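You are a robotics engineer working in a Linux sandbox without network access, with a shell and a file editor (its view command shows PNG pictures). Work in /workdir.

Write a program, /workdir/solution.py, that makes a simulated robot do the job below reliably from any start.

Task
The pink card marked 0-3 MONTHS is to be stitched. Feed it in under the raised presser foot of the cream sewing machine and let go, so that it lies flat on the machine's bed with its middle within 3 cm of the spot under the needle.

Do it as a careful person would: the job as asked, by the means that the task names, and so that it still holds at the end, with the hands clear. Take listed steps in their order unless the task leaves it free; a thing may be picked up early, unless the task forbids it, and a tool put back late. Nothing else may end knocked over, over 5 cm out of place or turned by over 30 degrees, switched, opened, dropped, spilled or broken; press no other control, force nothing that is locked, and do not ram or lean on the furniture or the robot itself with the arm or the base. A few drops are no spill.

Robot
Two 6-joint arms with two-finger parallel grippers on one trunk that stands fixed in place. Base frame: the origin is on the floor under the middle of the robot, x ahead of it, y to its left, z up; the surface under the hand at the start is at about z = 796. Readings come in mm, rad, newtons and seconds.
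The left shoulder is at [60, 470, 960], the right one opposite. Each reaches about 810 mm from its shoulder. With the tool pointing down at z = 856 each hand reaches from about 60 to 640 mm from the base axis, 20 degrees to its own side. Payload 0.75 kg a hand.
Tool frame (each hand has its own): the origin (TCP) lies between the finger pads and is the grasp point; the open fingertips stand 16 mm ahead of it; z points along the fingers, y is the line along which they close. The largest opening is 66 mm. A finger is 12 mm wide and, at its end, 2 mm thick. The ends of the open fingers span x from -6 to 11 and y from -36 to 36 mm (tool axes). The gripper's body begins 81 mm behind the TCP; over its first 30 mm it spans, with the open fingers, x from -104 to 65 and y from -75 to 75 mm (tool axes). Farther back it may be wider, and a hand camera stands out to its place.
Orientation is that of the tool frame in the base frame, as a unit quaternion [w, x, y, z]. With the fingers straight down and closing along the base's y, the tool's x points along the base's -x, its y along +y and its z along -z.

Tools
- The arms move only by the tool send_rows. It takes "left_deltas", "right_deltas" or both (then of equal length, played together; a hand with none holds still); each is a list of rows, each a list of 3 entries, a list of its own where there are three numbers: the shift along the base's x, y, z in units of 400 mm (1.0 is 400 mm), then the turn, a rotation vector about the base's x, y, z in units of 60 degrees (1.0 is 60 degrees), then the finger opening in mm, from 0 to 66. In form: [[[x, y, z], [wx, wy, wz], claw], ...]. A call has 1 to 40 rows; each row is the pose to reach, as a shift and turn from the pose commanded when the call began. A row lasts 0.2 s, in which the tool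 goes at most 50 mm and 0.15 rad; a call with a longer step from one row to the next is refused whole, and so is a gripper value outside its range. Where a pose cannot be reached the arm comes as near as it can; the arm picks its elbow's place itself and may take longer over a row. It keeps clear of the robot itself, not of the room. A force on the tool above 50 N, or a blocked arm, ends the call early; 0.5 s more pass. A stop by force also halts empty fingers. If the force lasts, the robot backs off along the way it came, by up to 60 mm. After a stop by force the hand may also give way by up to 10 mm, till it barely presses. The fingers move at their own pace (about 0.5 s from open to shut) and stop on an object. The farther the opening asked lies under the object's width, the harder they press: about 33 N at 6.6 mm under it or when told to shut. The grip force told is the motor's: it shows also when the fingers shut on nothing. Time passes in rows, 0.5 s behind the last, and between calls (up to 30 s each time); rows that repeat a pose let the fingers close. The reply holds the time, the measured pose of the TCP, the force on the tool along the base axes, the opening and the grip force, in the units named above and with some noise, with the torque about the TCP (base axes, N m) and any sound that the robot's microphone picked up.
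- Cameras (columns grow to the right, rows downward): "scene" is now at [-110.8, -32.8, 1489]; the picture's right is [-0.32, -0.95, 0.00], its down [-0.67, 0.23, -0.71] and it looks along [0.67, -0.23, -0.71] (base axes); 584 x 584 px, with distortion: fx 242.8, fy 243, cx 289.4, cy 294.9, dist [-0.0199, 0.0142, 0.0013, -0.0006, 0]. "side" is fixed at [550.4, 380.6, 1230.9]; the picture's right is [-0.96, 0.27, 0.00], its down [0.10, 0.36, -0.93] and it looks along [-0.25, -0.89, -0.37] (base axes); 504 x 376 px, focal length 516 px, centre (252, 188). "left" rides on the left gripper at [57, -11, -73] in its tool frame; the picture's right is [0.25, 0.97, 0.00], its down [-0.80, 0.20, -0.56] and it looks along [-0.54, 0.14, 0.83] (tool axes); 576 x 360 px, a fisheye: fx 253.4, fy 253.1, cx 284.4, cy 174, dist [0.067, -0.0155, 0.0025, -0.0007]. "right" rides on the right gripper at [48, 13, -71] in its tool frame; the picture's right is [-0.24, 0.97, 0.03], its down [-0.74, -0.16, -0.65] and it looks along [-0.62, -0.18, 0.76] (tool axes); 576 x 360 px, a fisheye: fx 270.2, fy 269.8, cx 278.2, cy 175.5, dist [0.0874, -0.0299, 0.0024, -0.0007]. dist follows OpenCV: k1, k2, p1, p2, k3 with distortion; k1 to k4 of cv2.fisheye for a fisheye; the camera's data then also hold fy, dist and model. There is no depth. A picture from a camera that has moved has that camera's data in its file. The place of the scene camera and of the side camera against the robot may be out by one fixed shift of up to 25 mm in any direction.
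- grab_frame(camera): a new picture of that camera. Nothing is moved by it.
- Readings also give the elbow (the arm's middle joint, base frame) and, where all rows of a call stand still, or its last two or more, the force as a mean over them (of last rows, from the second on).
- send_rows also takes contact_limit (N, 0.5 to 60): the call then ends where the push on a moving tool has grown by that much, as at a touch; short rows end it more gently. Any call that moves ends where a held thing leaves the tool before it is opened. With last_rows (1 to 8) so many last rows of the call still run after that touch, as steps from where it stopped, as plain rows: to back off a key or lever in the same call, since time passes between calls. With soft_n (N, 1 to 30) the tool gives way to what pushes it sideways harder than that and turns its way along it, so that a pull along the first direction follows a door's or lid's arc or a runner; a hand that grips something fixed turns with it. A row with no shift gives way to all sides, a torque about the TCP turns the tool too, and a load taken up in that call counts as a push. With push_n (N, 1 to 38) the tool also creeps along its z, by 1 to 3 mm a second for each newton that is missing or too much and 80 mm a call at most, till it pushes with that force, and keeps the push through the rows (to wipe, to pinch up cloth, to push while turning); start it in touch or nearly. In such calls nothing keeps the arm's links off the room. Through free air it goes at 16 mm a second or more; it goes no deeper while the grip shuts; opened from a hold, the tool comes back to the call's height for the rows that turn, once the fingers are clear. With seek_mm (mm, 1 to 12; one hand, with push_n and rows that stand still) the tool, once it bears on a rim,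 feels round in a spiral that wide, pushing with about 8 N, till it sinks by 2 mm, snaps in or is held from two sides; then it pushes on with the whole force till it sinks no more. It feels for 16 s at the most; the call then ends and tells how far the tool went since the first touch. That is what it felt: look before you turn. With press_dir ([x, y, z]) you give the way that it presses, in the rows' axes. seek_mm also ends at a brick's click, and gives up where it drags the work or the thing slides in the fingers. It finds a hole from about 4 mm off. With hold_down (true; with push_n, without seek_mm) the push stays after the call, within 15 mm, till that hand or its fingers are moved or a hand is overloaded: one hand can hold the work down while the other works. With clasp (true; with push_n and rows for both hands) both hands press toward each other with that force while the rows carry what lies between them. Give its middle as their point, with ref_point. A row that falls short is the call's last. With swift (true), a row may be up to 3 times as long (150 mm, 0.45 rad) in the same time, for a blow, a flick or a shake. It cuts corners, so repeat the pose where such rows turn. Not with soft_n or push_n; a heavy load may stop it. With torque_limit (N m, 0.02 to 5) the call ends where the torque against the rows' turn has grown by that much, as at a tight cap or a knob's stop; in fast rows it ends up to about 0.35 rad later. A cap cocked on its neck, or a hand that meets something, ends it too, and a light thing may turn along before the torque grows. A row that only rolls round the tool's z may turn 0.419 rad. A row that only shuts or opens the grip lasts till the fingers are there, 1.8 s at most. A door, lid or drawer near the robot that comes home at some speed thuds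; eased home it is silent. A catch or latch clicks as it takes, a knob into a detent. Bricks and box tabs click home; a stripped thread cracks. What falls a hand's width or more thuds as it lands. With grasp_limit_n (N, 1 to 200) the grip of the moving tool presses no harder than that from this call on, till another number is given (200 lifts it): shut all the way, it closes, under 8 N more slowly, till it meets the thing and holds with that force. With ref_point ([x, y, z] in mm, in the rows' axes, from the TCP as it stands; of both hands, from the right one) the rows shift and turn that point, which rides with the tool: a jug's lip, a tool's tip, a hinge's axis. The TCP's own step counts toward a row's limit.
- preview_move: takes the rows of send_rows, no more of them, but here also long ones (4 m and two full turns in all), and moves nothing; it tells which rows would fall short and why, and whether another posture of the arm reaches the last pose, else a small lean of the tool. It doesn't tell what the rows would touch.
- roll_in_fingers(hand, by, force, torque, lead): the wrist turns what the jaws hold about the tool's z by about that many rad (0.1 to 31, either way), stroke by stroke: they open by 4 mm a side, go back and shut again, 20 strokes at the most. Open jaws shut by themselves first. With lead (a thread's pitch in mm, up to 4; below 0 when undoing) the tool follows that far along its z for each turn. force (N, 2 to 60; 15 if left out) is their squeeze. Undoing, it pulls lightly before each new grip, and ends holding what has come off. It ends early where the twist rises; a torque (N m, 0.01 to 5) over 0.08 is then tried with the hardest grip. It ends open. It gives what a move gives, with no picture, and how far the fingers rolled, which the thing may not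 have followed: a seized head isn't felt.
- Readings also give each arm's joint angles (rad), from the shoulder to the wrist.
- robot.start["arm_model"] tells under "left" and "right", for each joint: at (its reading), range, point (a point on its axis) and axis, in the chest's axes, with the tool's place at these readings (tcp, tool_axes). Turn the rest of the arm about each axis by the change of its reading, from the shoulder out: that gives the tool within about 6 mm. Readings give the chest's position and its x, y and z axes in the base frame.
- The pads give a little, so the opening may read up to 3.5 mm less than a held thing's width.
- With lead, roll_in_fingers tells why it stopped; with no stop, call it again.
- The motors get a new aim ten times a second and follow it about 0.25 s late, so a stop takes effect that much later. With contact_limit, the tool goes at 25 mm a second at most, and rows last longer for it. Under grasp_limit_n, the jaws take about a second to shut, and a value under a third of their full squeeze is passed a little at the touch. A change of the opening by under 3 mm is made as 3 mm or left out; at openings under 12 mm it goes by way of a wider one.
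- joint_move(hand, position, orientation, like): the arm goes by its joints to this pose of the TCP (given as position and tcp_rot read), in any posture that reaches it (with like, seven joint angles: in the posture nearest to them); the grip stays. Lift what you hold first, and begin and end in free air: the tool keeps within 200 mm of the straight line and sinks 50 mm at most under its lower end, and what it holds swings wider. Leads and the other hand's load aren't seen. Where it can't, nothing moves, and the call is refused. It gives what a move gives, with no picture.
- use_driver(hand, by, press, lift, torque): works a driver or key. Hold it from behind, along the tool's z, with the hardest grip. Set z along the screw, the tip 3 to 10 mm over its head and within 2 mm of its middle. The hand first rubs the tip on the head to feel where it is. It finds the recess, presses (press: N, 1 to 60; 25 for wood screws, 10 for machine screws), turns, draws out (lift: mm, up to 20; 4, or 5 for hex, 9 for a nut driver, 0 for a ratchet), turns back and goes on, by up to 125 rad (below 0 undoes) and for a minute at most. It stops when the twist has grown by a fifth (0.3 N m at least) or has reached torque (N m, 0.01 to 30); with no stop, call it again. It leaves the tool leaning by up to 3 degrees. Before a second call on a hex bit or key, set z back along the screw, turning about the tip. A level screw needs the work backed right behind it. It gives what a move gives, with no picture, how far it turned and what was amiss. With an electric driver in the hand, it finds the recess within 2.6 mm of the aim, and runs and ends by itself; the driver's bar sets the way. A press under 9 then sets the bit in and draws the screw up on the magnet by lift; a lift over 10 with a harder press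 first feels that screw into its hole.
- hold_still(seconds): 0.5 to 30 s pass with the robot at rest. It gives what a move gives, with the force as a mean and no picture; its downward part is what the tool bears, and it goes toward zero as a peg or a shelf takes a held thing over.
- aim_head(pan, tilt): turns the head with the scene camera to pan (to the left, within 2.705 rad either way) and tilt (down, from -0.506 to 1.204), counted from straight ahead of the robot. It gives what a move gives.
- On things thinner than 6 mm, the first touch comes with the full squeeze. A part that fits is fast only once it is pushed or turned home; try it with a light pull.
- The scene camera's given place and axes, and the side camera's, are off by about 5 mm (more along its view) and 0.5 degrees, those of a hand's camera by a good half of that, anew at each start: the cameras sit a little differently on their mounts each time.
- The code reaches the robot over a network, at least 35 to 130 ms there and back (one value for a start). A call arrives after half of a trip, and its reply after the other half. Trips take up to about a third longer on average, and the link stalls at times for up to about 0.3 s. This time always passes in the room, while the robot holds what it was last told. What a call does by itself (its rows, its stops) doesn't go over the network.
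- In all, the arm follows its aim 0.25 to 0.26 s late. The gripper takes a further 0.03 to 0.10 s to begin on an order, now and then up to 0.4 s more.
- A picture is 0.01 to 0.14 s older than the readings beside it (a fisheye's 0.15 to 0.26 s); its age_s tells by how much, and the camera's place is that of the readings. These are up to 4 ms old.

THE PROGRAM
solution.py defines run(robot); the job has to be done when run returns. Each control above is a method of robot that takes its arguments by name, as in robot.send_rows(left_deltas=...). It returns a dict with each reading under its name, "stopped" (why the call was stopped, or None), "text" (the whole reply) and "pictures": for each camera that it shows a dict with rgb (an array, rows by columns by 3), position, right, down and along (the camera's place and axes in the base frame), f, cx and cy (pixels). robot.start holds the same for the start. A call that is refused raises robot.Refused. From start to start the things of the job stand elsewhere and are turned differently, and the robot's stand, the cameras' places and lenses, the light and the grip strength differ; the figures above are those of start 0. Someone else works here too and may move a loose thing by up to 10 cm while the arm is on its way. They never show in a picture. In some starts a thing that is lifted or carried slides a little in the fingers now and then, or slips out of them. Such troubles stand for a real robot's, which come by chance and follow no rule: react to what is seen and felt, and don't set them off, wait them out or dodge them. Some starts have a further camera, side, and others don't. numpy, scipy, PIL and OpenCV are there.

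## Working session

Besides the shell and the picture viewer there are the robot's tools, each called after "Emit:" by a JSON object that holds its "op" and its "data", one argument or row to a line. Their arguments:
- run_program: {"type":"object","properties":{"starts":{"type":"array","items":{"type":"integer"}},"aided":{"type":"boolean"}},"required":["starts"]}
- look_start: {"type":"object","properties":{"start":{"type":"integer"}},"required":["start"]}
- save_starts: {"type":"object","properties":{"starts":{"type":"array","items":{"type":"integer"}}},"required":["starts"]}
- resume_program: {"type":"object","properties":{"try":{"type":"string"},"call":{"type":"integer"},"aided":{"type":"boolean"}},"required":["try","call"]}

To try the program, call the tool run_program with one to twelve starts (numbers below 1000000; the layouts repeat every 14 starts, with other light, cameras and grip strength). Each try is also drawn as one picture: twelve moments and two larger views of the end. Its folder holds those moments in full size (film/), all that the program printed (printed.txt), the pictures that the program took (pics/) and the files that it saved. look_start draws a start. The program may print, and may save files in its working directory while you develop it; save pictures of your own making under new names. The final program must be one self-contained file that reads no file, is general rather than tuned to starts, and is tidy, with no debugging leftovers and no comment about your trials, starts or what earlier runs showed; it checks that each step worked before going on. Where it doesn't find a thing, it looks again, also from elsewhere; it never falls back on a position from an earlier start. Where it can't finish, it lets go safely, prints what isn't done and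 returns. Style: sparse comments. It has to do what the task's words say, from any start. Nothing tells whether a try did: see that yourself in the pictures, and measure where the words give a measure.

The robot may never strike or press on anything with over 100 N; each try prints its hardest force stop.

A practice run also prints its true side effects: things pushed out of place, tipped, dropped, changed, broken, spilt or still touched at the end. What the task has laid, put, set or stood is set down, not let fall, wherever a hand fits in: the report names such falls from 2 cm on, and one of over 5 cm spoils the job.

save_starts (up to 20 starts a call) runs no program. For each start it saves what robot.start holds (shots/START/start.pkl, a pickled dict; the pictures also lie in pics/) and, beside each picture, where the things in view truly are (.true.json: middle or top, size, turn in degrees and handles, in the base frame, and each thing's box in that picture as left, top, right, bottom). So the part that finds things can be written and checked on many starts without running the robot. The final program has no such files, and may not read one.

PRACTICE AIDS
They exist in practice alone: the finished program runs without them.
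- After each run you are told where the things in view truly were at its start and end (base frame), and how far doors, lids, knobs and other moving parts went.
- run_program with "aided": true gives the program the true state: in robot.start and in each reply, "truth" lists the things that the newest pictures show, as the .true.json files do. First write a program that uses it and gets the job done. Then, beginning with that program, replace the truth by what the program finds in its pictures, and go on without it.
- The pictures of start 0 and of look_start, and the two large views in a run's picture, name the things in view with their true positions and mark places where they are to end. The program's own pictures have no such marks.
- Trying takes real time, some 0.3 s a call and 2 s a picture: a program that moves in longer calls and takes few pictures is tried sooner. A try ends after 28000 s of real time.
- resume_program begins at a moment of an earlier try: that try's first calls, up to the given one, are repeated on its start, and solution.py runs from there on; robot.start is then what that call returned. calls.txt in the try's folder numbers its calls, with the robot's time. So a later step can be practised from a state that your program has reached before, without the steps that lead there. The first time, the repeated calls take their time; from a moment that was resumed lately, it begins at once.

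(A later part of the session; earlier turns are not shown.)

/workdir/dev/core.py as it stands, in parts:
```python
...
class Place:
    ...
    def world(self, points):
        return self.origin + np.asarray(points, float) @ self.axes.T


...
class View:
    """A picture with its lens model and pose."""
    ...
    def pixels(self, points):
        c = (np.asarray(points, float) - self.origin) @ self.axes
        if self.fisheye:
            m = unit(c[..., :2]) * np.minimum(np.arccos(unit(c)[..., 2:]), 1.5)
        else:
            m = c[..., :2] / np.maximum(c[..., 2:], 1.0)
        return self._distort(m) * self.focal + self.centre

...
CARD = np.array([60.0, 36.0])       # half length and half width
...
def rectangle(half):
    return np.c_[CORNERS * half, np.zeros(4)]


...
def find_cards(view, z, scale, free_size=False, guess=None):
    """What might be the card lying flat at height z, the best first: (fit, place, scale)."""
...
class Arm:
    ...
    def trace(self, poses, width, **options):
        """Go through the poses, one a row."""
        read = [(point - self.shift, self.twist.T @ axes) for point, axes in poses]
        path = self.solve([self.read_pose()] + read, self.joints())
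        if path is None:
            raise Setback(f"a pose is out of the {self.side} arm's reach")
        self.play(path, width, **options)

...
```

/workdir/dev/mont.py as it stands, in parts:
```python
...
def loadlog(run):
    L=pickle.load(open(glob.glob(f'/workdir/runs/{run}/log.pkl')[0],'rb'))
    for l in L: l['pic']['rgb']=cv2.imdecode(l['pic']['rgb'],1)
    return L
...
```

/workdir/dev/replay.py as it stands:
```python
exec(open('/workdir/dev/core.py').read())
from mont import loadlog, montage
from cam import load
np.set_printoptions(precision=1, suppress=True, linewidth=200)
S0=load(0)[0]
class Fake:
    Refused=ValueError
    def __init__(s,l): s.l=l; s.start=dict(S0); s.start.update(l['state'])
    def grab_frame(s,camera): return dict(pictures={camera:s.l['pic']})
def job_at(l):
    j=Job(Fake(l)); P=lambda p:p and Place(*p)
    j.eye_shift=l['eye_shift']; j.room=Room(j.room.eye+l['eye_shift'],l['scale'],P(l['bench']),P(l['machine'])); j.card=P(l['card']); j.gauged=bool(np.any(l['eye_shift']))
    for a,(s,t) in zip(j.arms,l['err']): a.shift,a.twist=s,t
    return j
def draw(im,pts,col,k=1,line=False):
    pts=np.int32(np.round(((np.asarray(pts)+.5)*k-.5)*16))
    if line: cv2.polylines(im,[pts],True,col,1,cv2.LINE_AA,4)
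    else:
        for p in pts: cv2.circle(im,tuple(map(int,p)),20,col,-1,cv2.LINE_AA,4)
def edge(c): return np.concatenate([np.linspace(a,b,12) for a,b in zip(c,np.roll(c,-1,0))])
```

```bash
cd /workdir; grep -v "travel\|set_fing\|reach\|see \|joint_move\|plan_take\|step" runs/012_start2/trace.txt | cut -c1-170 | sed -n 9,85p
```

```text
  reconcile 0.0s ([-1.5 -9.8  5.7] 798.534 0.985)
  find_bench 1.3s P([ 298.5 -197.3  797.3] -7.6)
  find_machine 0.0s P([ 490.9 -465.4  862.2] -7.0)
  find_posts 0.0s (P([ 638.3 -204.   797.3] -7.6))
> slide ([-177.1  215.3    0. ])
  plan_slide 0.1s (right [ 0.3  0.3  1.7  0.4  0.8 -1.1] [ 532.2 -228.6  799.7] R[63.3 66.  -0. ] [-177.1  215.3    0. ])
   #11 pic right [3] ([517.0, -226.0, 807.0], 173.0, 0)
  gauge_on_card 7 O([ 3.4  0.5 -7.8  0.9 -2.8  2.2] sc0.95 [0.9 1.  0.9 1. ])
   #12 pic scene [4] ([517.0, -226.0, 807.0], 173.0, 0)
   #15 t30.9 r press_down n6 [-0.  0. -0.] miss [  3.2   0.9 -12.6] at [ 531.  -230.7  825.5] w 0.0 F [-1. -2.  6.] 
   #16 t32.7 r press_down n6 [ 0.  0. -0.] miss [ 1.5  1.  -0.8] at [ 532.5 -229.7  824.7] w 0.0 F [-3. -2.  8.] 
   #17 pic scene [5] ([519.0, -226.0, 807.0], 173.0, 0)
   #18 t40.1 r follow n30 [-177.1  215.3    0. ] miss [ 2.1 -1.7  0.2] at [357.5 -16.1 824.9] w 0.0 F [ -8. -16.   6.] 
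   #19 t41.8 r back_out n5 [ -9.1 -18.2  80.7] miss [-5.2  0.6 -6.3] at [343.2 -33.7 899.3] w 0.0 F [10. 15. -3.] 
   #21 pic scene [6] ([373.0, -38.0, 807.0], 175.0, 0)
> slide ([-36.1   4.8   0. ])
  plan_slide 0.1s (right [ 0.9  0.3  1.8  0.   0.6 -0.1] [401.4 -38.4 799.7] R[55.6 66.   0. ] [-36.1   4.8   0. ])
   #23 pic right [7] ([373.0, -38.0, 807.0], 175.0, 0)
  gauge_on_card 4 O([ 3.3  5.8 -7.6  1.6 -2.3  3.2] sc0.90 [1.  0.8 0.8 1. ])
   #24 pic scene [8] ([373.0, -38.0, 807.0], 175.0, 0)
   #29 t66.8 r press_down n6 [0. 0. 0.] miss [  0.7   0.7 -12.6] at [399.2 -44.7 824.7] w 0.0 F [1. 0. 9.] 
   #30 t68.6 r press_down n6 [0. 0. 0.] miss [ 0.1 -0.  -0. ] at [399.3 -44.7 824.7] w 0.0 F [ 2. -0.  8.] 
   #31 pic scene [9] ([374.0, -37.0, 809.0], 175.0, 3)
   #32 t71.1 r follow n5 [-36.1   4.8   0. ] miss [6.6 1.7 0. ] at [369.8 -38.2 824.7] w 0.0 F [13. 12.  4.] 
   #33 t72.8 r back_out n5 [-11.5 -16.8  80.7] miss [ -8.   -0.  -13.1] at [350.3 -55.  892.3] w 0.0 F [11. 14. -4.] 
   #35 pic scene [10] ([352.0, -32.0, 807.0], 174.0, 0)
> slide ([-13.4   1.8   0. ])
  plan_slide 0.1s (right [ 1.   0.3  1.9  0.   0.6 -0. ] [366.3 -31.5 799.7] R[56.8 66.  -0. ] [-13.4   1.8   0. ])
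   #37 pic right [11] ([352.0, -32.0, 807.0], 174.0, 0)
  gauge_on_card 4 O([ 2.1  5.3 -7.4  1.8 -2.4  3.4] sc0.93 [1.  0.9 0.8 1. ])
   #38 pic scene [12] ([352.0, -32.0, 807.0], 174.0, 0)
   #41 t94.9 r press_down n6 [0. 0. 0.] miss [  2.5   1.1 -13.6] at [366.9 -38.  827.4] w 0.0 F [-2. -3.  5.] 
   #42 t96.8 r press_down n6 [0. 0. 0.] miss [ 1.5  2.3 -2.6] at [368.4 -35.7 824.8] w 0.0 F [-4. -3.  7.] 
   #43 t98.6 r press_down n6 [0. 0. 0.] miss [-0. -0.  0.] at [368.4 -35.7 824.8] w 0.0 F [-3. -5. 10.] 
   #44 pic scene [13] ([353.0, -30.0, 807.0], 174.0, 0)
   #45 t100.8 r follow n3 [-13.4   1.8   0. ] miss [ 2.5 -2.3 -0. ] at [357.5 -36.2 824.8] w 0.0 F [12. 15.  1.] 
   #46 t102.5 r back_out n5 [-11.1 -17.   80.7] miss [ -6.   -1.8 -10.3] at [340.4 -55.  895.2] w 0.0 F [10. 14. -3.] 
   #48 pic scene [14] ([342.0, -31.0, 807.0], 174.0, 0)
> take_and_feed ({card=P([344.5 -29.6 798.5] -6.2) grasp=([306.7 -24.5 819.2
   #52 pic right [15] ([342.0, -31.0, 807.0], 174.0, 0)
  gauge_on_plate 2 O([ -4.3 -12.9  -5.9  -4.1   2.   -1.1] sc0.65 [0.8 0.8 0.5 0.5])
   #54 pic right [16] ([342.0, -31.0, 807.0], 174.0, 0)
  gauge_on_card 9 O([ 5.   0.1 -3.1 -0.1 -3.9  1.2] sc0.88 [0.9 0.7 0.9 1. ])
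   #55 pic scene [17] ([342.0, -31.0, 807.0], 174.0, 0)
   #56 t126.2 r follow n3 [-15.9  29.4 -61.3] miss [-0.6  1.4 -0.1] at [280.3 -63.  844.2] w 65.7 F [ -3. -10.   7.] 
   #61 t133.6 r trace n11 [-3.4 -5.9 20.2] miss [-0.2  1.  -1.4] at [298.  -30.3 840.9] w 1.9 F [  5.  11. -12.] 
   #62 t135.9 r follow n8 [34.9 -5.6 57. ] miss [-0.3 -0.8 -0.1] at [332.6 -36.7 897.8] w 2.3 F [2. 5. 7.] 
   #64 pic scene [18] ([501.0, -379.0, 900.0], 69.0, 8)
  find_held 0.2s P([ 17.  -35.    0.2] -73.3)
   #68 t147.3 r back_out n2 [-43.9  33.1  -0. ] miss [-0.9 -0.2 -1.7] at [ 451.  -342.4  884.5] w 48.3 F [ 10.   8. -10.] 
   #72 pic scene [19] ([494.0, -432.0, 872.0], 69.0, 0)
> slide ([ -4.8 -23.   -0. ])
  plan_slide 1.0s (right [-0.4 -0.3  2.4  0.9  0.7 -1.4] [ 459.7 -471.   864.6] R[23. 30. -0.] [ -4.8 -23.   -0. ])
   #74 pic right [20] ([494.0, -432.0, 872.0], 69.0, 0)
  gauge_on_card 8 O([ 4.3 -6.9 -7.7 -2.8 -2.2  2.3] sc0.82 [0.9 1.  1.  0.4])
   #75 pic scene [21] ([494.0, -432.0, 872.0], 69.0, 0)
   #78 t169.4 r press_down n6 [-0.  0. -0.] miss [ 1.7 -0.1 -7.7] at [ 446.4 -468.2  892.3] w 0.0 F [ 2. -2. 10.] 
   #79 t171.2 r press_down n6 [ 0.  0. -0.] miss [ 0.   0.  -0.1] at [ 446.4 -468.2  892.2] w 0.0 F [ 1. -1.  7.] 
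   #80 pic scene [22] ([493.0, -432.0, 879.0], 69.0, 8)
   #81 t173.6 r follow n4 [ -4.8 -23.    0. ] miss [ 1.3  0.7 -1.9] at [ 442.9 -490.5  890.3] w 0.0 F [-8.  6. 10.] 
   #82 t175.2 r back_out n5 [-39.9 -16.9  60. ] miss [-1.6  0.  -4.1] at [ 401.4 -507.4  946.2] w 0.0 F [12. -3. -4.] 
   #84 pic scene [23] ([494.0, -431.0, 872.0], 69.0, 0)
> slide ([ -2.9 -23.7  -0. ])
  plan_slide 0.9s (right [-0.4 -0.3  2.5  0.9  0.7 -1.4] [ 456.9 -469.4  864.6] R[23. 30. -0.] [ -2.9 -23.7  -0. ])
   #86 pic right [24] ([494.0, -431.0, 872.0], 69.0, 0)
  gauge_on_card 8 O([ 1.2 -4.2 -7.8 -2.7 -2.3  1.4] sc0.85 [0.9 1.  1.  0.5])
   #87 pic scene [25] ([494.0, -431.0, 872.0], 69.0, 0)
   #90 t197.1 r press_down n6 [0. 0. 0.] miss [ 1.9  0.  -6.4] at [ 446.9 -468.9  892.2] w 0.0 F [ 3. -0. 11.] 
   #91 t199.0 r press_down n6 [ 0.  0. -0.] miss [ 1.  -0.5 -0.2] at [ 447.9 -469.4  892. ] w 0.0 F [ 3. -1. 10.] 
   #92 pic scene [26] ([493.0, -432.0, 878.0], 69.0, 7)
   #93 t201.3 r follow n4 [ -2.9 -23.7  -0. ] miss [-0.4  0.3 -1.6] at [ 444.6 -492.8  890.4] w 0.0 F [-8.  6.  9.] 
   #94 t203.2 r back_out n5 [-39.9 -16.9  60. ] miss [-3.7 -0.3 -2.7] at [ 401.  -510.   947.7] w 0.0 F [14. -5. -6.] 
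   #96 pic scene [27] ([494.0, -431.0, 872.0], 69.0, 0)
> slide ([ -3.3 -23.5  -0. ])
  plan_slide 1.0s (right [-0.4 -0.3  2.5  0.9  0.7 -1.4] [ 457.3 -469.5  864.6] R[23. 30. -0.] [ -3.3 -23.5  -0. ])
   #98 pic right [28] ([494.0, -431.0, 872.0], 69.0, 0)
  gauge_on_card 7 O([-2.1 -4.6 -5.3 -2.7 -1.6  0.6] sc0.78 [0.7 1.  1.  0.4])
```

```bash
cd /workdir/dev; cat > slides.py <<'E'
import sys,re,glob,numpy as np
np.set_printoptions(precision=0, suppress=True, linewidth=200)
num=lambda s:np.array(re.findall(r'-?\d+\.?\d*',s),float)
for f in sorted(f for a in sys.argv[1:] for f in glob.glob(f'/workdir/runs/{a}/trace.txt')):
    T=open(f).read().split('> slide')[1:]
    for t in T:
        t=t.split('> take')[0];L=t.split('\n')
        try:
            pl=next(l for l in L if 'plan_slide' in l); n=num(pl.split('(')[1]); spot,ax,sh=n[6:9],n[9:12],n[12:15]
            g=num(next(l for l in L if 'gauge_on' in l).split('O(')[1])
            P=[num(l.split(' at ')[1]) for l in L if 'press_down' in l]
            tr=[num(l.split('] (')[1]) for l in L if 'pic scene' in l and '] (' in l]
            fo=[num(l.split(' at ')[1]) for l in L if ' follow ' in l]
            p=np.radians(ax[1]); h=P[-1][2]+g[2]-spot[2]-16*np.sin(p)-6*np.cos(p)
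            print(f.split('/')[3],pl.split('(')[1][0],ax[:2],'want',sh[:2],'finger',(fo[-1]-P[-1])[:2] if fo else None,'card',tr and (tr[-1]-tr[0])[[0,1,3]],'h %.1f'%h,'tilt',tr and tr[1][4],'Fz',P[-1][6],'n',len(P))
        except Exception as e: print(f.split('/')[3],'-',[l for l in L if 'Setb' in l])
E
python slides.py '012*'; python mont.py 012_start3 3 $(grep -n "pic right\|pic scene" ../runs/012_start3/trace.txt | sed -n '13,15p' | sed 's/.*\[\([0-9]*\)\] (.*/\1/' | tr '\n' ' ' | awk '{print $1, $2"z", $3"z"}'); grep -B6 -m3 "Setback" ../runs/012_start4/trace.txt | cut -c1-170
```

```text
012_start1 r [38. 50.] want [-130.   10.] finger [-119.   10.] card [-125.    9.   -1.] h 6.3 tilt 0.0 Fz 8.0 n 2
012_start1 r [40. 58.] want [-26.   2.] finger [-26.   1.] card [-27.   1.  -1.] h 5.0 tilt 0.0 Fz 8.0 n 2
012_start1 r [11. 30.] want [31. -1.] finger [31. -3.] card [0. 0. 0.] h 3.0 tilt 0.0 Fz 8.0 n 2
012_start1 r [11. 30.] want [31. -1.] finger [31. -2.] card [0. 0. 0.] h 3.0 tilt 0.0 Fz 8.0 n 2
012_start1 r [11. 30.] want [31. -1.] finger [32. -2.] card [0. 0. 0.] h 3.2 tilt 0.0 Fz 8.0 n 2
012_start1 r [11. 30.] want [32. -1.] finger [32. -3.] card [0. 0. 0.] h 3.4 tilt 0.0 Fz 8.0 n 2
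012_start1 r [11. 30.] want [32. -1.] finger [31. -2.] card [0. 0. 0.] h 2.8 tilt 0.0 Fz 7.0 n 2
012_start1 r [11. 30.] want [31. -1.] finger [29. -2.] card [0. 0. 0.] h 3.8 tilt 0.0 Fz 8.0 n 2
012_start1 r [11. 30.] want [32. -1.] finger [31. -2.] card [0. 0. 0.] h 2.3 tilt 0.0 Fz 7.0 n 2
012_start2 r [63. 66.] want [-177.  215.] finger [-175.  214.] card [-144.  188.    2.] h 0.1 tilt 0.0 Fz 8.0 n 2
012_start2 r [56. 66.] want [-36.   5.] finger [-30.   6.] card [-21.   6.  -1.] h 0.3 tilt 3.0 Fz 8.0 n 2
012_start2 r [57. 66.] want [-13.   2.] finger [-11.  -0.] card [-10.   1.   0.] h 0.6 tilt 0.0 Fz 10.0 n 3
012_start2 r [23. 30.] want [ -5. -23.] finger [ -4. -22.] card [0. 1. 0.] h 6.7 tilt 8.0 Fz 7.0 n 2
012_start2 r [23. 30.] want [ -3. -24.] finger [ -3. -23.] card [0. 0. 0.] h 6.4 tilt 7.0 Fz 10.0 n 2
012_start2 r [23. 30.] want [ -3. -24.] finger [ -5. -22.] card [0. 0. 0.] h 9.2 tilt 8.0 Fz 7.0 n 2
012_start2 r [23. 30.] want [ -3. -24.] finger [ -3. -23.] card [0. 0. 0.] h 9.8 tilt 8.0 Fz 9.0 n 2
012_start2 r [23. 30.] want [ -4. -24.] finger [ -6. -23.] card [0. 0. 0.] h 10.0 tilt 8.0 Fz 12.0 n 2
012_start2 r [23. 30.] want [ -3. -24.] finger [ -5. -22.] card [ 0. -1.  0.] h 9.9 tilt 8.0 Fz 9.0 n 2
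012_start3 r [42. 66.] want [-47.   2.] finger [-44.   3.] card [-45.   3.   0.] h 2.6 tilt 0.0 Fz 9.0 n 3
012_start3 r [14. 30.] want [29. 28.] finger [30. 29.] card [0. 0. 0.] h 2.0 tilt 0.0 Fz 8.0 n 3
012_start3 r [14. 30.] want [28. 28.] finger [29. 31.] card [0. 0. 0.] h 1.9 tilt 0.0 Fz 9.0 n 2
012_start3 r [14. 30.] want [29. 28.] finger [29. 30.] card [0. 0. 0.] h 1.6 tilt 0.0 Fz 8.0 n 3
012_start3 r [14. 30.] want [28. 28.] finger [29. 30.] card [0. 0. 0.] h 0.4 tilt 0.0 Fz 7.0 n 3
012_start3 r [14. 30.] want [28. 28.] finger [30. 30.] card [0. 0. 0.] h 2.0 tilt 0.0 Fz 7.0 n 3
012_start3 r [14. 30.] want [28. 28.] finger [29. 30.] card [0. 0. 0.] h 1.2 tilt 0.0 Fz 8.0 n 3
012_start3 r [14. 30.] want [28. 28.] finger [29. 29.] card [0. 0. 0.] h 0.3 tilt 0.0 Fz 7.0 n 3
012_start3 r [14. 30.] want [28. 28.] finger [29. 31.] card [0. 0. 0.] h 0.7 tilt 0.0 Fz 8.0 n 3
012_start4 l [-51.  58.] want [-106.   -9.] finger [-89.  -6.] card [-91.  -9.  14.] h 4.6 tilt 0.0 Fz 8.0 n 2
012_start4 r [59. 58.] want [-14.  -1.] finger None card [1. 2. 0.] h 2.9 tilt 0.0 Fz 10.0 n 2
012_start4 r [59. 58.] want [-15.  -1.] finger None card [1. 0. 0.] h 2.3 tilt 0.0 Fz 8.0 n 2
012_start4 r [59. 58.] want [-16.  -1.] finger [-10.  -4.] card [-10.  -2.  -3.] h 1.9 tilt 0.0 Fz 10.0 n 2
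012_start4 r [ 6. 30.] want [39.  2.] finger None card [-1.  0.  0.] h 7.9 tilt 0.0 Fz 7.0 n 2
012_start4 - ['Setback: the card has been moved.']
012_start4 - ['Setback: the card has been moved.']
012_start4 - ['Setback: the card has been moved.']
012_start4 - ['Setback: the card has been moved.']
   #26 t71.1 r set_fingers n1 [0. 0. 0.] miss [0.1 1.3 0.5] at [339.8 -22.5 881.7] w 0.0 F [ -7. -10.   1.] 
   #27 t72.5 r reach n4 [ 42.6  43.  -50.6] miss [-0.7 -1.9 -0.5] at [381.7  18.6 830.6] w 0.0 F [-11. -15.   3.] 
   #28 t74.4 r press_down n6 [-0. -0.  0.] miss [  2.1   2.3 -11.6] at [383.8  20.9 819. ] w 0.0 F [-6. -7.  9.] 
   #29 t76.2 r press_down n6 [ 0.  0. -0.] miss [0.2 0.4 0. ] at [384.   21.3 819. ] w 0.0 F [-5. -5. 10.] 
   #30 pic scene [9] ([368.0, 34.0, 804.0], -161.0, 0)
  see 15 ((1.000 P([1027.9  123.8  798.3] -72.9)))
Setback: the card has been moved.
--
   #38 t100.0 r reach n4 [ 42.2  43.4 -51. ] miss [-0.4 -2.8 -2.4] at [383.   19.9 829.2] w 0.0 F [ -8. -12.   2.] 
   #39 t100.8 r reach n1 [0.4 2.8 2.4] miss [ 0.2 -0.2 -0.4] at [383.6  22.5 831.2] w 0.0 F [ -6. -12.   3.] 
   #40 t102.7 r press_down n6 [ 0. -0. -0.] miss [  1.6   2.7 -12.3] at [385.2  25.2 818.9] w 0.0 F [-1. -2.  5.] 
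   #41 t104.5 r press_down n6 [ 0.  0. -0.] miss [0.2 0.6 0. ] at [385.4  25.8 818.9] w 0.0 F [-5. -8.  8.] 
   #42 pic scene [13] ([369.0, 34.0, 804.0], -161.0, 0)
  see 13 ((1.000 P([1031.   123.   798.3] -73.0)))
Setback: the card has been moved.
--
   #84 t195.8 r set_fingers n1 [ 0.  0. -0.] miss [-0.2  1.3  0.3] at [ 448.3 -220.   949.2] w 0.0 F [2. 1. 5.] 
   #85 t197.6 r reach n6 [ 70.9   1.4 -54.4] miss [-0.5 -0.2  2.1] at [ 518.7 -218.8  896.9] w 0.0 F [-10.  -8.   4.] 
   #86 t199.4 r press_down n6 [0. 0. 0.] miss [ 3.6  1.3 -9.2] at [ 522.3 -217.5  887.7] w 0.0 F [-8. -6.  9.] 
   #87 t201.2 r press_down n6 [0. 0. 0.] miss [ 0.1 -0.1  0. ] at [ 522.4 -217.6  887.7] w 0.0 F [-7. -4.  7.] 
   #88 pic scene [26] ([542.0, -241.0, 869.0], 146.0, 0)
  see 1 ((0.950 P([1032.3  122.8  798.3] -73.4)))
Setback: the card has been moved.
```

View /workdir/m1.png

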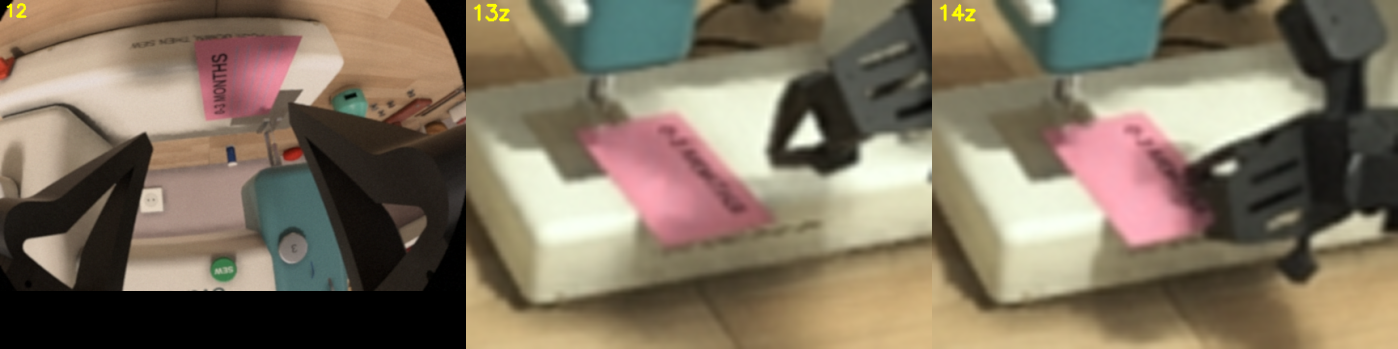

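```bash
cd /workdir/dev; grep -A22 "> take" ../runs/012_start3/trace.txt | cut -c1-170 | grep -v travel; cat > t_fp.py <<'E'
exec(open('replay.py').read())
l=loadlog('012_start4')[0]; v=View(l['pic'])
im=cv2.resize(l['pic']['rgb'][170:400,60:520],None,fx=3,fy=3,interpolation=cv2.INTER_CUBIC)
seen=[]
for f,c,s in find_cards(v,860,1.06,True):
    if any(np.linalg.norm(c.origin-o)<50 for o in seen): continue
    seen.append(c.origin); print(f.score,c.origin,s)
    draw(im,v.pixels(c.world(rectangle(CARD*s)))-[60,170],(0,255,0),3,True)
cv2.imwrite('../m1.png',im[...,::-1])
E
python t_fp.py
```

```text
> take_and_feed ({card=P([ 335.  -204.3  909.3] -2.0) grasp=([ 287.9 -202.3 
   #24 pic right [7] ([330.0, -208.0, 909.0], 178.0, 0)
  gauge_on_plate 2 O([ 4.4  4.   7.7  0.4 -2.9 -0.1] sc0.60 [0.8 0.8 0.5 0.3])
   #26 pic right [8] ([330.0, -208.0, 909.0], 178.0, 0)
  gauge_on_card 6 O([ 5.4  5.2  9.   2.1 -2.   0.1] sc0.88 [1.  0.5 1.  1. ])
   #27 pic scene [9] ([330.0, -208.0, 909.0], 178.0, 0)
  see 14 ((0.700 P([ 334.8 -204.4  909.3] -1.8)))
   #28 t57.9 r follow n3 [  7.8 -22.5 -48.8] miss [-1.1  0.4  1.2] at [ 236.5 -205.2  942.7] w 65.8 F [-2.  4.  4.] 
   #29 t58.9 r reach n2 [  8.1  -0.7 -20.2] miss [ 0.7 -0.2  0.5] at [ 245.3 -206.1  923. ] w 65.8 F [-2.  5.  5.] 
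   #30 t60.5 r reach n5 [37.3 -1.4 -3.5] miss [-0.1 -0.6  0.1] at [ 282.5 -208.1  919.6] w 65.8 F [ -3. -10.   5.] 
   #31 t63.5 r trace n12 [-4.1  0.7  5.6] miss [ 1.  -0.6  0. ] at [ 279.4 -208.   925.2] w 2.1 F [ 2. 11. -2.] 
   #32 t65.8 r follow n8 [34.  -0.8 85.4] miss [-2.1  0.  -0.4] at [ 311.3 -208.8 1010.2] w 2.1 F [-2. -1. -9.] 
   #33 t69.0 r reach n13 [  90.8 -161.4    1.8] miss [ 1.8  0.5 -0.6] at [ 403.9 -369.7 1011.4] w 2.1 F [-10.  -9.   0.] 
   #34 pic scene [10] ([448.0, -396.0, 1009.0], 148.0, 10)
  find_held 0.1s P([22.6  1.3 -0.4] 0.9)
   #35 t70.4 r reach n3 [ -2.   -8.8 -13.4] miss [-0.  -1.   0.6] at [ 401.9 -379.5  998.6] w 2.1 F [0. 5. 4.] 
   #36 t72.5 r reach n7 [55.   0.1 -4.6] miss [-1.1 -0.3 -1.3] at [ 455.8 -379.7  992.7] w 2.1 F [-11.  -6.   2.] 
   #37 t74.7 r set_fingers n7 [ 0. -0.  0.] miss [ 1.9  1.3 -0.1] at [ 457.7 -378.4  992.6] w 48.1 F [-8. -7.  0.] 
   #38 t75.9 r back_out n3 [-47.2  28.2   0. ] miss [ 0.1 -1.9  3.1] at [ 410.6 -352.1  995.7] w 48.1 F [ 9.  9. -5.] 
> step (12)
1.0 [427.2  38.2 860. ] 0.8957507847224301
0.8537878787878788 [943.  110.9 860. ] 0.8727106637643465
0.525 [996.6 117.2 860. ] 1.5519373812361006
```

View /workdir/m1.png

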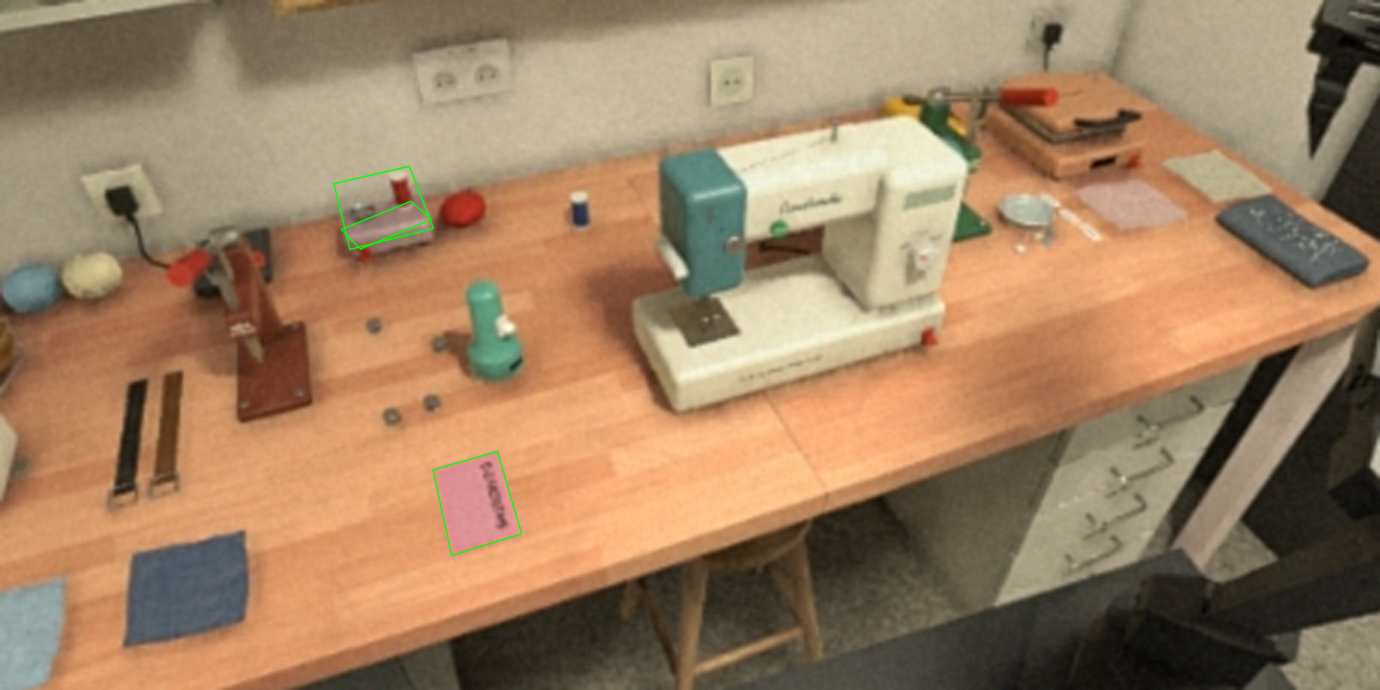

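```bash
cd /workdir/dev; ls; wc -l p*.py; cat mk.sh; cat p1_view.py p2_find.py
```

```text
base.py
calib.pkl
calib.py
calib2.py
calib3.py
cam.py
col.py
core.py
e1.py
e2.py
e3.py
e4.py
mk.sh
mont.py
ov.py
ov2.py
p1_view.py
p2_find.py
p3_arm.py
p4_plan.py
p5_job.py
pnp.py
replay.py
slides.py
t_fp.py
t_lag.py
t_plan.py
t_plate.py
t_scene.py
t_things.py
tail.py
  141 p1_view.py
  253 p2_find.py
  279 p3_arm.py
  214 p4_plan.py
  240 p5_job.py
   27 pnp.py
 1154 total
#!/bin/sh
cd /workdir/dev
cat p1_view.py p2_find.py p3_arm.py p4_plan.py p5_job.py > core.py
if [ "$1" = final ]; then cp core.py ../solution.py; else cat core.py tail.py | sed "s/FILM_CAMS/\"$1\".split()/" > ../solution.py; fi
python -c "import sys; sys.path.insert(0,'/workdir'); import solution" && wc -l ../solution.py
"""Slide the pink card over the bench's edge, take it by its faces and feed it under the presser foot."""
import copy
import itertools

import cv2
import numpy as np
from scipy import ndimage
from scipy.optimize import least_squares
from scipy.spatial.transform import Rotation

UP = np.array([0.0, 0.0, 1.0])


class Setback(Exception):
    """A step did not work; the scene has to be looked at again."""


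def unit(v):
    return v / np.maximum(np.linalg.norm(v, axis=-1, keepdims=True), 1e-9)


def turn_z(degrees):
    return Rotation.from_euler("z", degrees, degrees=True).as_matrix()


def turn_by(degrees):
    return Rotation.from_rotvec(degrees, degrees=True).as_matrix()


def heading(v):
    return np.degrees(np.arctan2(v[1], v[0]))


def wrap(degrees, period=360):
    return (degrees + period / 2) % period - period / 2


def box_distance(local, half):
    """Signed distance of points from a box about the origin."""
    over = np.abs(local) - half
    return np.linalg.norm(np.maximum(over, 0), axis=-1) + np.minimum(over.max(-1), 0)


class Place:
    """A level frame: an origin and a heading in degrees."""

    def __init__(self, origin, yaw):
        self.origin, self.yaw, self.axes = np.array(origin, float), float(yaw), turn_z(yaw)

    def local(self, points):
        return (points - self.origin) @ self.axes

    def world(self, points):
        return self.origin + np.asarray(points, float) @ self.axes.T


# ---------------------------------------------------------------- cameras

class View:
    """A picture with its lens model and pose."""

    def __init__(self, picture):
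        self.rgb = np.asarray(picture["rgb"], np.float32)
        self.origin = np.array(picture["position"], float)
        self.axes = np.array([picture["right"], picture["down"], picture["along"]], float).T
        self.focal = np.array([picture["f"], picture.get("fy", picture["f"])], float)
        self.centre = np.array([picture["cx"], picture["cy"]], float)
        self.dist = np.array(picture.get("dist", np.zeros(5)), float)
        self.fisheye = picture.get("model") == "fisheye"

    def moved(self, shift, turn=(0, 0, 0), about=None):
        view, rot = copy.copy(self), turn_by(turn)
        about = self.origin if about is None else about
        view.origin, view.axes = about + shift + rot @ (self.origin - about), rot @ self.axes
        return view

    def _distort(self, m):
        k, r2 = self.dist, (m * m).sum(-1, keepdims=True)
        if self.fisheye:
            return m * (1 + r2 * (k[0] + r2 * (k[1] + r2 * (k[2] + r2 * k[3]))))
        tangent = k[[3, 2]]
        return m * (1 + r2 * (k[0] + r2 * (k[1] + r2 * k[4])) + 2 * (m @ tangent)[..., None]) + r2 * tangent

    def pixels(self, points):
        c = (np.asarray(points, float) - self.origin) @ self.axes
        if self.fisheye:
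            m = unit(c[..., :2]) * np.minimum(np.arccos(unit(c)[..., 2:]), 1.5)
        else:
            m = c[..., :2] / np.maximum(c[..., 2:], 1.0)
        return self._distort(m) * self.focal + self.centre

    def rays(self, pixels):
        seen = (np.asarray(pixels, float) - self.centre) / self.focal
        m = seen.copy()
        for _ in range(12):
            m += 0.85 * (seen - self._distort(m))
        r = np.linalg.norm(m, axis=-1, keepdims=True)
        parts = [unit(m) * np.sin(r), np.cos(r)] if self.fisheye else [m, np.ones_like(r)]
        return unit(np.concatenate(parts, -1)) @ self.axes.T

    def on_level(self, pixels, z):
        rays = self.rays(pixels)
        return self.origin + rays * (z - self.origin[2]) / np.minimum(rays[..., 2:], -0.02)

    def shows(self, pixels, margin=2):
        size = np.array(self.rgb.shape[1::-1])
        return ((pixels >= margin) & (pixels <= size - 1 - margin)).all(-1)

    def colours(self, pixels):
        """Colours at a grid of pixel places."""
        return cv2.remap(self.rgb, np.float32(pixels), None, cv2.INTER_LINEAR, borderMode=cv2.BORDER_REPLICATE)

    def chroma(self):
        """Log ratios of red and of blue to green."""
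        log = np.log(cv2.GaussianBlur(self.rgb, (0, 0), 0.9) + 8)
        return log[..., 0] - log[..., 1], log[..., 2] - log[..., 1]


def blobs(mask, least):
    mask = cv2.morphologyEx(np.uint8(mask), cv2.MORPH_OPEN, np.ones((3, 3), np.uint8))
    found = cv2.findContours(mask, cv2.RETR_EXTERNAL, cv2.CHAIN_APPROX_NONE)[0]
    return [np.float32(c[:, 0]) for c in found if cv2.contourArea(c) >= least]


def sharpen_outline(view, contour):
    """Sub-pixel rim of a blob, and which of its points may only be where something dark hides it."""
    smooth = ndimage.gaussian_filter1d(contour, 1.5, axis=0, mode="wrap")
    along = unit(np.roll(smooth, -2, 0) - np.roll(smooth, 2, 0))
    out = along[:, ::-1] * [1, -1] * np.sign(cv2.contourArea(contour, True))
    keep = slice(None, None, 1 + len(contour) // 200)
    points, out = smooth[keep], out[keep]
    steps = np.arange(-2.5, 3.6, 0.5)
    strip = view.colours(points[:, None] + steps[:, None] * out[:, None])
    inner, outer = strip[:, :2].mean(1), strip[:, -2:].mean(1)
    # Brightness counts less than hue, because of print and shadows.
    axis, grey = inner - outer, unit(inner)
    axis -= 0.9 * grey * (axis * grey).sum(1, keepdims=True)
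    share = np.einsum("nsc,nc->ns", strip - outer[:, None], axis) / (((inner - outer) * axis).sum(1)[:, None] + 1e-3)
    rim = points + out * (steps[0] - 0.25 + 0.5 * np.clip(share, -0.2, 1.2).sum(1))[:, None]
    hidden = (outer[:, 0] < 0.45 * np.median(inner[:, 0])) | ~view.shows(points, 3)
    return rim, hidden


# ---------------------------------------------------------------- finding things
# Proportions in mm at scale 1; the scale itself is measured in each run.

CARD = np.array([60.0, 36.0])       # half length and half width
CARD_THICK = 2.4
BENCH_HEIGHT = 810.0                # only a first guess of the scale is taken from it
BED_HEIGHT = 65.8
PLATE = np.array([37.5, 33.0])      # the needle plate, halves
PLATE_BEHIND = 11.5                 # its middle lies this far behind the needle
HEAD, HEAD_MIDDLE = np.array([49.0, 33.0, 66.0]), np.array([10.0, 3.0, 140.0])
BED_FRONT, BED_LEFT = 69.5, 66.5    # from the needle to the bed's sides
DECK_FRONT, DECK_TOP = 182.0, 833.0  # the robot's own base plate
CORNERS = np.array([[1, 1], [-1, 1], [-1, -1], [1, -1]])


def rectangle(half):
    return np.c_[CORNERS * half, np.zeros(4)]


class Outline:
    """A four-cornered shape fitted to rim points; shape(x) gives its corners, x is expected within spread of 0."""

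    def __init__(self, view, rim, hidden, shape, spread, thick=0.0, first=None):
        rays, spread = view.rays(rim), np.array(spread, float)

        def gaps(x):
            corners = shape(x) - view.origin
            after = np.roll(corners, -1, 0)
            normals = unit(np.cross(corners, after))
            normals *= -np.sign(normals @ corners.mean(0))[:, None]
            rise = thick * np.abs(normals[:, 2]) / np.linalg.norm(corners + after, axis=1)
            return (rays @ normals.T - rise).max(1) * view.focal[0]

        def errors(x, width):
            gap = gaps(x)
            gap = np.sign(gap) * width * np.sqrt(np.log1p((gap / width) ** 2))
            return np.r_[gap * np.where(hidden & (gap < 0), 0.3, 1.0), x / spread]

        x = np.zeros(len(spread)) if first is None else first
        for width in (12.0, 3.0, 0.8):
            x = least_squares(errors, x, args=(width,), x_scale=spread, max_nfev=25).x
        self.x, gap = x, gaps(x)
        near = 1.0 + len(rim) / 250
        corners = shape(x)
        share = np.linspace(0.05, 0.95, 10)[:, None]
        marks = view.pixels(corners[:, None] * (1 - share) + np.roll(corners, -1, 0)[:, None] * share)
        apart = np.linalg.norm(marks[:, :, None] - rim, axis=-1)
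        self.sides = ((apart < 1.2 + near) & (np.abs(gap) < near)).any(-1).mean(-1)
        self.score = self.sides.mean() - 2 * np.mean(gap > 2 * near)
        self.pinned = min(self.sides[0::2].max(), self.sides[1::2].max()) >= 0.35


def pink_rims(view, fits):
    """Rims of the pink blobs that pass the test fits(contour), cut out at several colour levels."""
    red, blue = view.chroma()
    bright = cv2.GaussianBlur(view.rgb[..., 0], (0, 0), 0.9)
    seen = set()
    for low_red, low_blue in itertools.product((0.17, 0.27, 0.4), (-0.17, -0.09, -0.02, 0.06)):
        mask = (red > low_red) & (red < 1.15) & (blue > low_blue) & (blue < red) & (bright > 40)
        mask &= bright > 0.45 * cv2.dilate(bright * mask, np.ones((15, 15), np.uint8))
        mask = cv2.morphologyEx(np.uint8(mask), cv2.MORPH_CLOSE, np.ones((3, 3), np.uint8))
        for contour in blobs(mask, 60):
            key = cv2.boundingRect(contour)
            if key not in seen and fits(contour):
                seen.add(key)
                yield sharpen_outline(view, contour)


def flat_box(view, pixels, z):
    """Middle and heading, length and width of what the pixels cover on a level."""
    middle, (a, b), angle = cv2.minAreaRect(np.float32(view.on_level(pixels, z)[:, :2]))
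    return Place([*middle, z], wrap(angle + 90 * (b > a), 180)), max(a, b), min(a, b)


def has_print(view, card, scale):
    grid = np.stack(np.meshgrid(np.linspace(-45, 45, 24), np.linspace(-27, 27, 19), [0.0], indexing="ij"), -1)
    bands = view.colours(view.pixels(card.world(grid[:, :, 0] * scale)))[..., 0].mean(0)
    return bands.min() < 0.93 * np.median(bands)


def find_cards(view, z, scale, free_size=False, guess=None):
    """What might be the card lying flat at height z, the best first: (fit, place, scale)."""
    slack, found = 1.6 if free_size else 1.25, []

    def fits(contour):
        box, length, width = flat_box(view, contour, z)
        return (150 < box.origin[0] < 1200 and abs(box.origin[1]) < 1000
                and 50 < length / scale < 125 * slack and 25 < width / scale < 75 * slack)

    for rim, hidden in pink_rims(view, fits):
        box, length, _ = flat_box(view, rim, z)
        size = length / (2 * CARD[0]) if free_size else scale
        near = guess is not None and np.linalg.norm(guess.origin - box.origin) < 60
        for first in [box, Place([*guess.origin[:2], z], guess.yaw)] if near else [box]:
            def place(x):
                return Place(first.origin + [x[0], x[1], 0], first.yaw + x[2])

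            fit = Outline(view, rim, hidden, lambda x: place(x).world(rectangle(CARD * (size + x[3]))),
                          [30, 30, 30, 0.2 if free_size else 0.006], CARD_THICK)
            if fit.pinned and (not free_size or has_print(view, place(fit.x), size + fit.x[3])):
                found.append((fit, place(fit.x), size + fit.x[3]))
    return sorted(found, key=lambda f: -f[0].score)


def find_held(view, pose, held, scale):
    """The card's place in the plane of the shut fingers, counted from their tips, or None."""
    def place(x):
        return Place(held.origin + x[:3], held.yaw + x[3])

    def shape(x):
        return pose[0] + (place(x).world(rectangle(CARD * scale))[:, [1, 2, 0]] + [0, 0, TIP]) @ pose[1].T

    expected = view.pixels(shape(np.zeros(4)))

    def fits(contour):
        return np.linalg.norm(contour.mean(0) - expected.mean(0)) < np.ptp(expected, axis=0).max()

    found = [Outline(view, *rim, shape, [15, 15, 1, 20], CARD_THICK) for rim in pink_rims(view, fits)]
    fit = max(found, key=lambda f: f.score, default=None)
    if fit is None or not fit.pinned or fit.score < 0.4:
        return None
    return place(fit.x) if box_distance(place(fit.x).local(np.zeros(3))[:2], CARD * scale) < 5 else None


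def find_bench(view, card):
    """The bench's front edge near the card, as a frame whose x points in over the top."""
    depth, width = np.meshgrid(np.arange(90.0, -420, -1), np.linspace(-380, 380, 77), indexing="ij")

    def steps(yaw):
        frame = Place(card.origin - UP * CARD_THICK / 2, yaw)
        pixels = view.pixels(frame.world(np.dstack([depth, width, 0 * depth])))
        log = np.log(view.colours(pixels) + 10)
        usable = view.shows(pixels) & (view.on_level(pixels, DECK_TOP)[..., 0] > DECK_FRONT + 20)
        step = np.median((log[:-4] - log[4:]) * usable[4:, :, None], axis=1)
        return np.linalg.norm(step, axis=1), step.sum(1), frame

    yaw = max(np.arange(-20, 20.1, 1.0), key=lambda a: steps(a)[0].max())
    yaw = max(yaw + np.arange(-1, 1.1, 0.2), key=lambda a: (steps(a)[0] ** 2).sum())
    size, darker, frame = steps(yaw)
    strongest = int(size.argmax())
    if size[strongest] < 0.2:
        return None
    # The strongest step is mostly the lower edge of the front face; the top's edge is the first step before it.
    peaks = (size == ndimage.maximum_filter1d(size, 13)) & (size > 0.1) & (darker > 0)
    top = next((i for i in range(max(strongest - 65, 0), strongest) if peaks[i]), strongest)
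    return Place(frame.world([depth[top + 2, 0], 0, 0]), yaw)


def find_plate(view, machine, scale, reach, turns):
    """Search round the expected place for the dark needle plate on the light bed: (contrast, machine)."""
    step, found = 1.5, []
    span = np.arange(-reach - 50, reach + 50.1, step)
    grid = np.dstack([*np.meshgrid(span, span, indexing="ij"), np.zeros((len(span),) * 2)])
    for turn in turns:
        frame = Place(machine.world([PLATE_BEHIND * scale, 0, 0]), machine.yaw + turn)
        log = np.log(view.colours(view.pixels(frame.world(grid * scale))).min(-1) + 10)
        contrasts = []
        for axis, sign in itertools.product((0, 1), (1, -1)):
            strips = ndimage.uniform_filter(log, np.roll([3, int(1.7 * PLATE[1 - axis] / step)], axis))
            outer, inner = (np.roll(strips, -sign * round((PLATE[axis] + d) / step), axis) for d in (4, -4))
            contrasts.append(outer - inner)
        score = np.tanh(np.array(contrasts) / 0.4)
        score = 0.5 * (score.mean(0) + np.sort(score, 0)[1]) - 2 * (np.abs(grid).max(-1) > reach)
        best = np.unravel_index(score.argmax(), score.shape)
        found.append((score[best], Place(frame.world((grid[best] - [PLATE_BEHIND, 0, 0]) * scale), frame.yaw)))
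    return max(found, key=lambda f: f[0])


def plate_corners(machine, scale):
    return machine.world((rectangle(PLATE) + [PLATE_BEHIND, 0, 0]) * scale)


def plate_rim(view, machine, scale, reach):
    """Points where the picture turns lighter across the plate's expected sides."""
    corners = plate_corners(machine, scale)
    share = np.linspace(0.1, 0.9, 20)[:, None]
    marks = view.pixels(corners[:, None] * (1 - share) + np.roll(corners, -1, 0)[:, None] * share)
    out = unit(np.gradient(marks, axis=1))[..., ::-1] * [1, -1]
    marks, out = marks.reshape(-1, 2), out.reshape(-1, 2)
    out *= np.sign(((marks - marks.mean(0)) * out).sum(1, keepdims=True))
    steps = np.arange(-reach, reach + 0.1, 0.2)
    grey = view.colours(marks[:, None] + steps[:, None] * out[:, None]).mean(-1)
    rise = ndimage.gaussian_filter1d(grey, 4, axis=1, order=1, mode="nearest")
    rim = marks + steps[rise.argmax(1)][:, None] * out
    return rim[(rise.max(1) > 0.25 * np.median(rise.max(1))) & view.shows(rim)]


def teal_mask(view):
    red, blue = view.chroma()
    return (red < -0.16) & (blue > 0.7 * red) & (blue < 0.25) & (view.rgb[..., 1] > 25)


def plate_in_sight(view, machine, scale):
    """Whether a grey plate shows there, with the light bed round it."""
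    ring = np.array([p for p in itertools.product((-1, -0.5, 0, 0.5), (-1, -0.5, 0, 0.5, 1)) if max(map(abs, p)) == 1])
    inner, outer = (view.colours(view.pixels(machine.world(
        np.c_[ring * (PLATE + d) + [PLATE_BEHIND, 0], np.zeros(len(ring))] * scale))[None])[0].mean(-1) for d in (-8, 9))
    ratio = inner / (outer + 1)
    return np.mean((ratio > 0.27) & (ratio < 0.92)) >= 0.8


def find_machine(view, bench, scale):
    """The spot under the needle, from the teal head and the needle plate under it."""
    z, found = bench.origin[2] + BED_HEIGHT * scale, []
    for contour in blobs(teal_mask(view), 60):
        middle = view.on_level((contour.min(0) + contour.max(0)) / 2, z + HEAD_MIDDLE[2] * scale)
        hull = np.array(list(itertools.product((-1, 1), repeat=3))) * HEAD * scale @ bench.axes.T
        expected = cv2.contourArea(cv2.convexHull(np.float32(view.pixels(middle + hull))))
        if 50 < bench.local(middle)[0] < 550 and cv2.contourArea(contour) > 0.4 * expected:
            guess = Place(middle - bench.axes @ HEAD_MIDDLE * scale, bench.yaw)
            contrast, machine = find_plate(view, guess, scale, 36, range(-18, 19, 6))
            if contrast > 0.3 and plate_in_sight(view, machine, scale):
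                found.append((contrast, machine))
    if not found:
        return None
    machine = max(found, key=lambda f: f[0])[1]

    def place(x):
        return Place(machine.origin + [x[0], x[1], 0], bench.yaw + x[2])

    rim = plate_rim(view, machine, scale, 2.0)
    fit = Outline(view, rim, np.zeros(len(rim), bool), lambda x: plate_corners(place(x), scale), [10, 10, 3])
    return place(fit.x)


def find_posts(view, bench, machine, scale):
    """Where other teal things stand on the bench."""
    posts = []
    for contour in blobs(teal_mask(view), 60):
        cover = view.on_level(contour, bench.origin[2])
        foot = cover[np.linalg.norm(cover - view.origin, axis=1).argmin()]
        foot = foot + 30 * scale * unit((foot - view.origin) * [1, 1, 0])
        if 40 < bench.local(foot)[0] < 600 and machine.local(foot)[1] > 0:
            if cv2.pointPolygonTest(contour, view.pixels(machine.world(HEAD_MIDDLE * scale)).tolist(), True) < -8:
                posts.append(Place(foot, bench.yaw))
    return posts


def reconcile(eye, card, scale, offset, sight):
    """Weigh the head's place of the card against a hand's, which is off by offset and was seen along sight.

    Gives the shift of the head's camera, the card's height and the scale."""
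    def place(x):
        return card + x[:3] + x[3] * (card - eye)

    def errors(x):
        return np.r_[x[:3] / 13, (place(x) - card - offset - x[4] * sight) / 9, (x[4] - x[3]) / 0.025,
                     (place(x)[2] - BENCH_HEIGHT * scale * (1 + x[4])) / 9]

    x = least_squares(errors, np.zeros(5)).x
    return x[:3], place(x)[2], scale * (1 + x[4])
```

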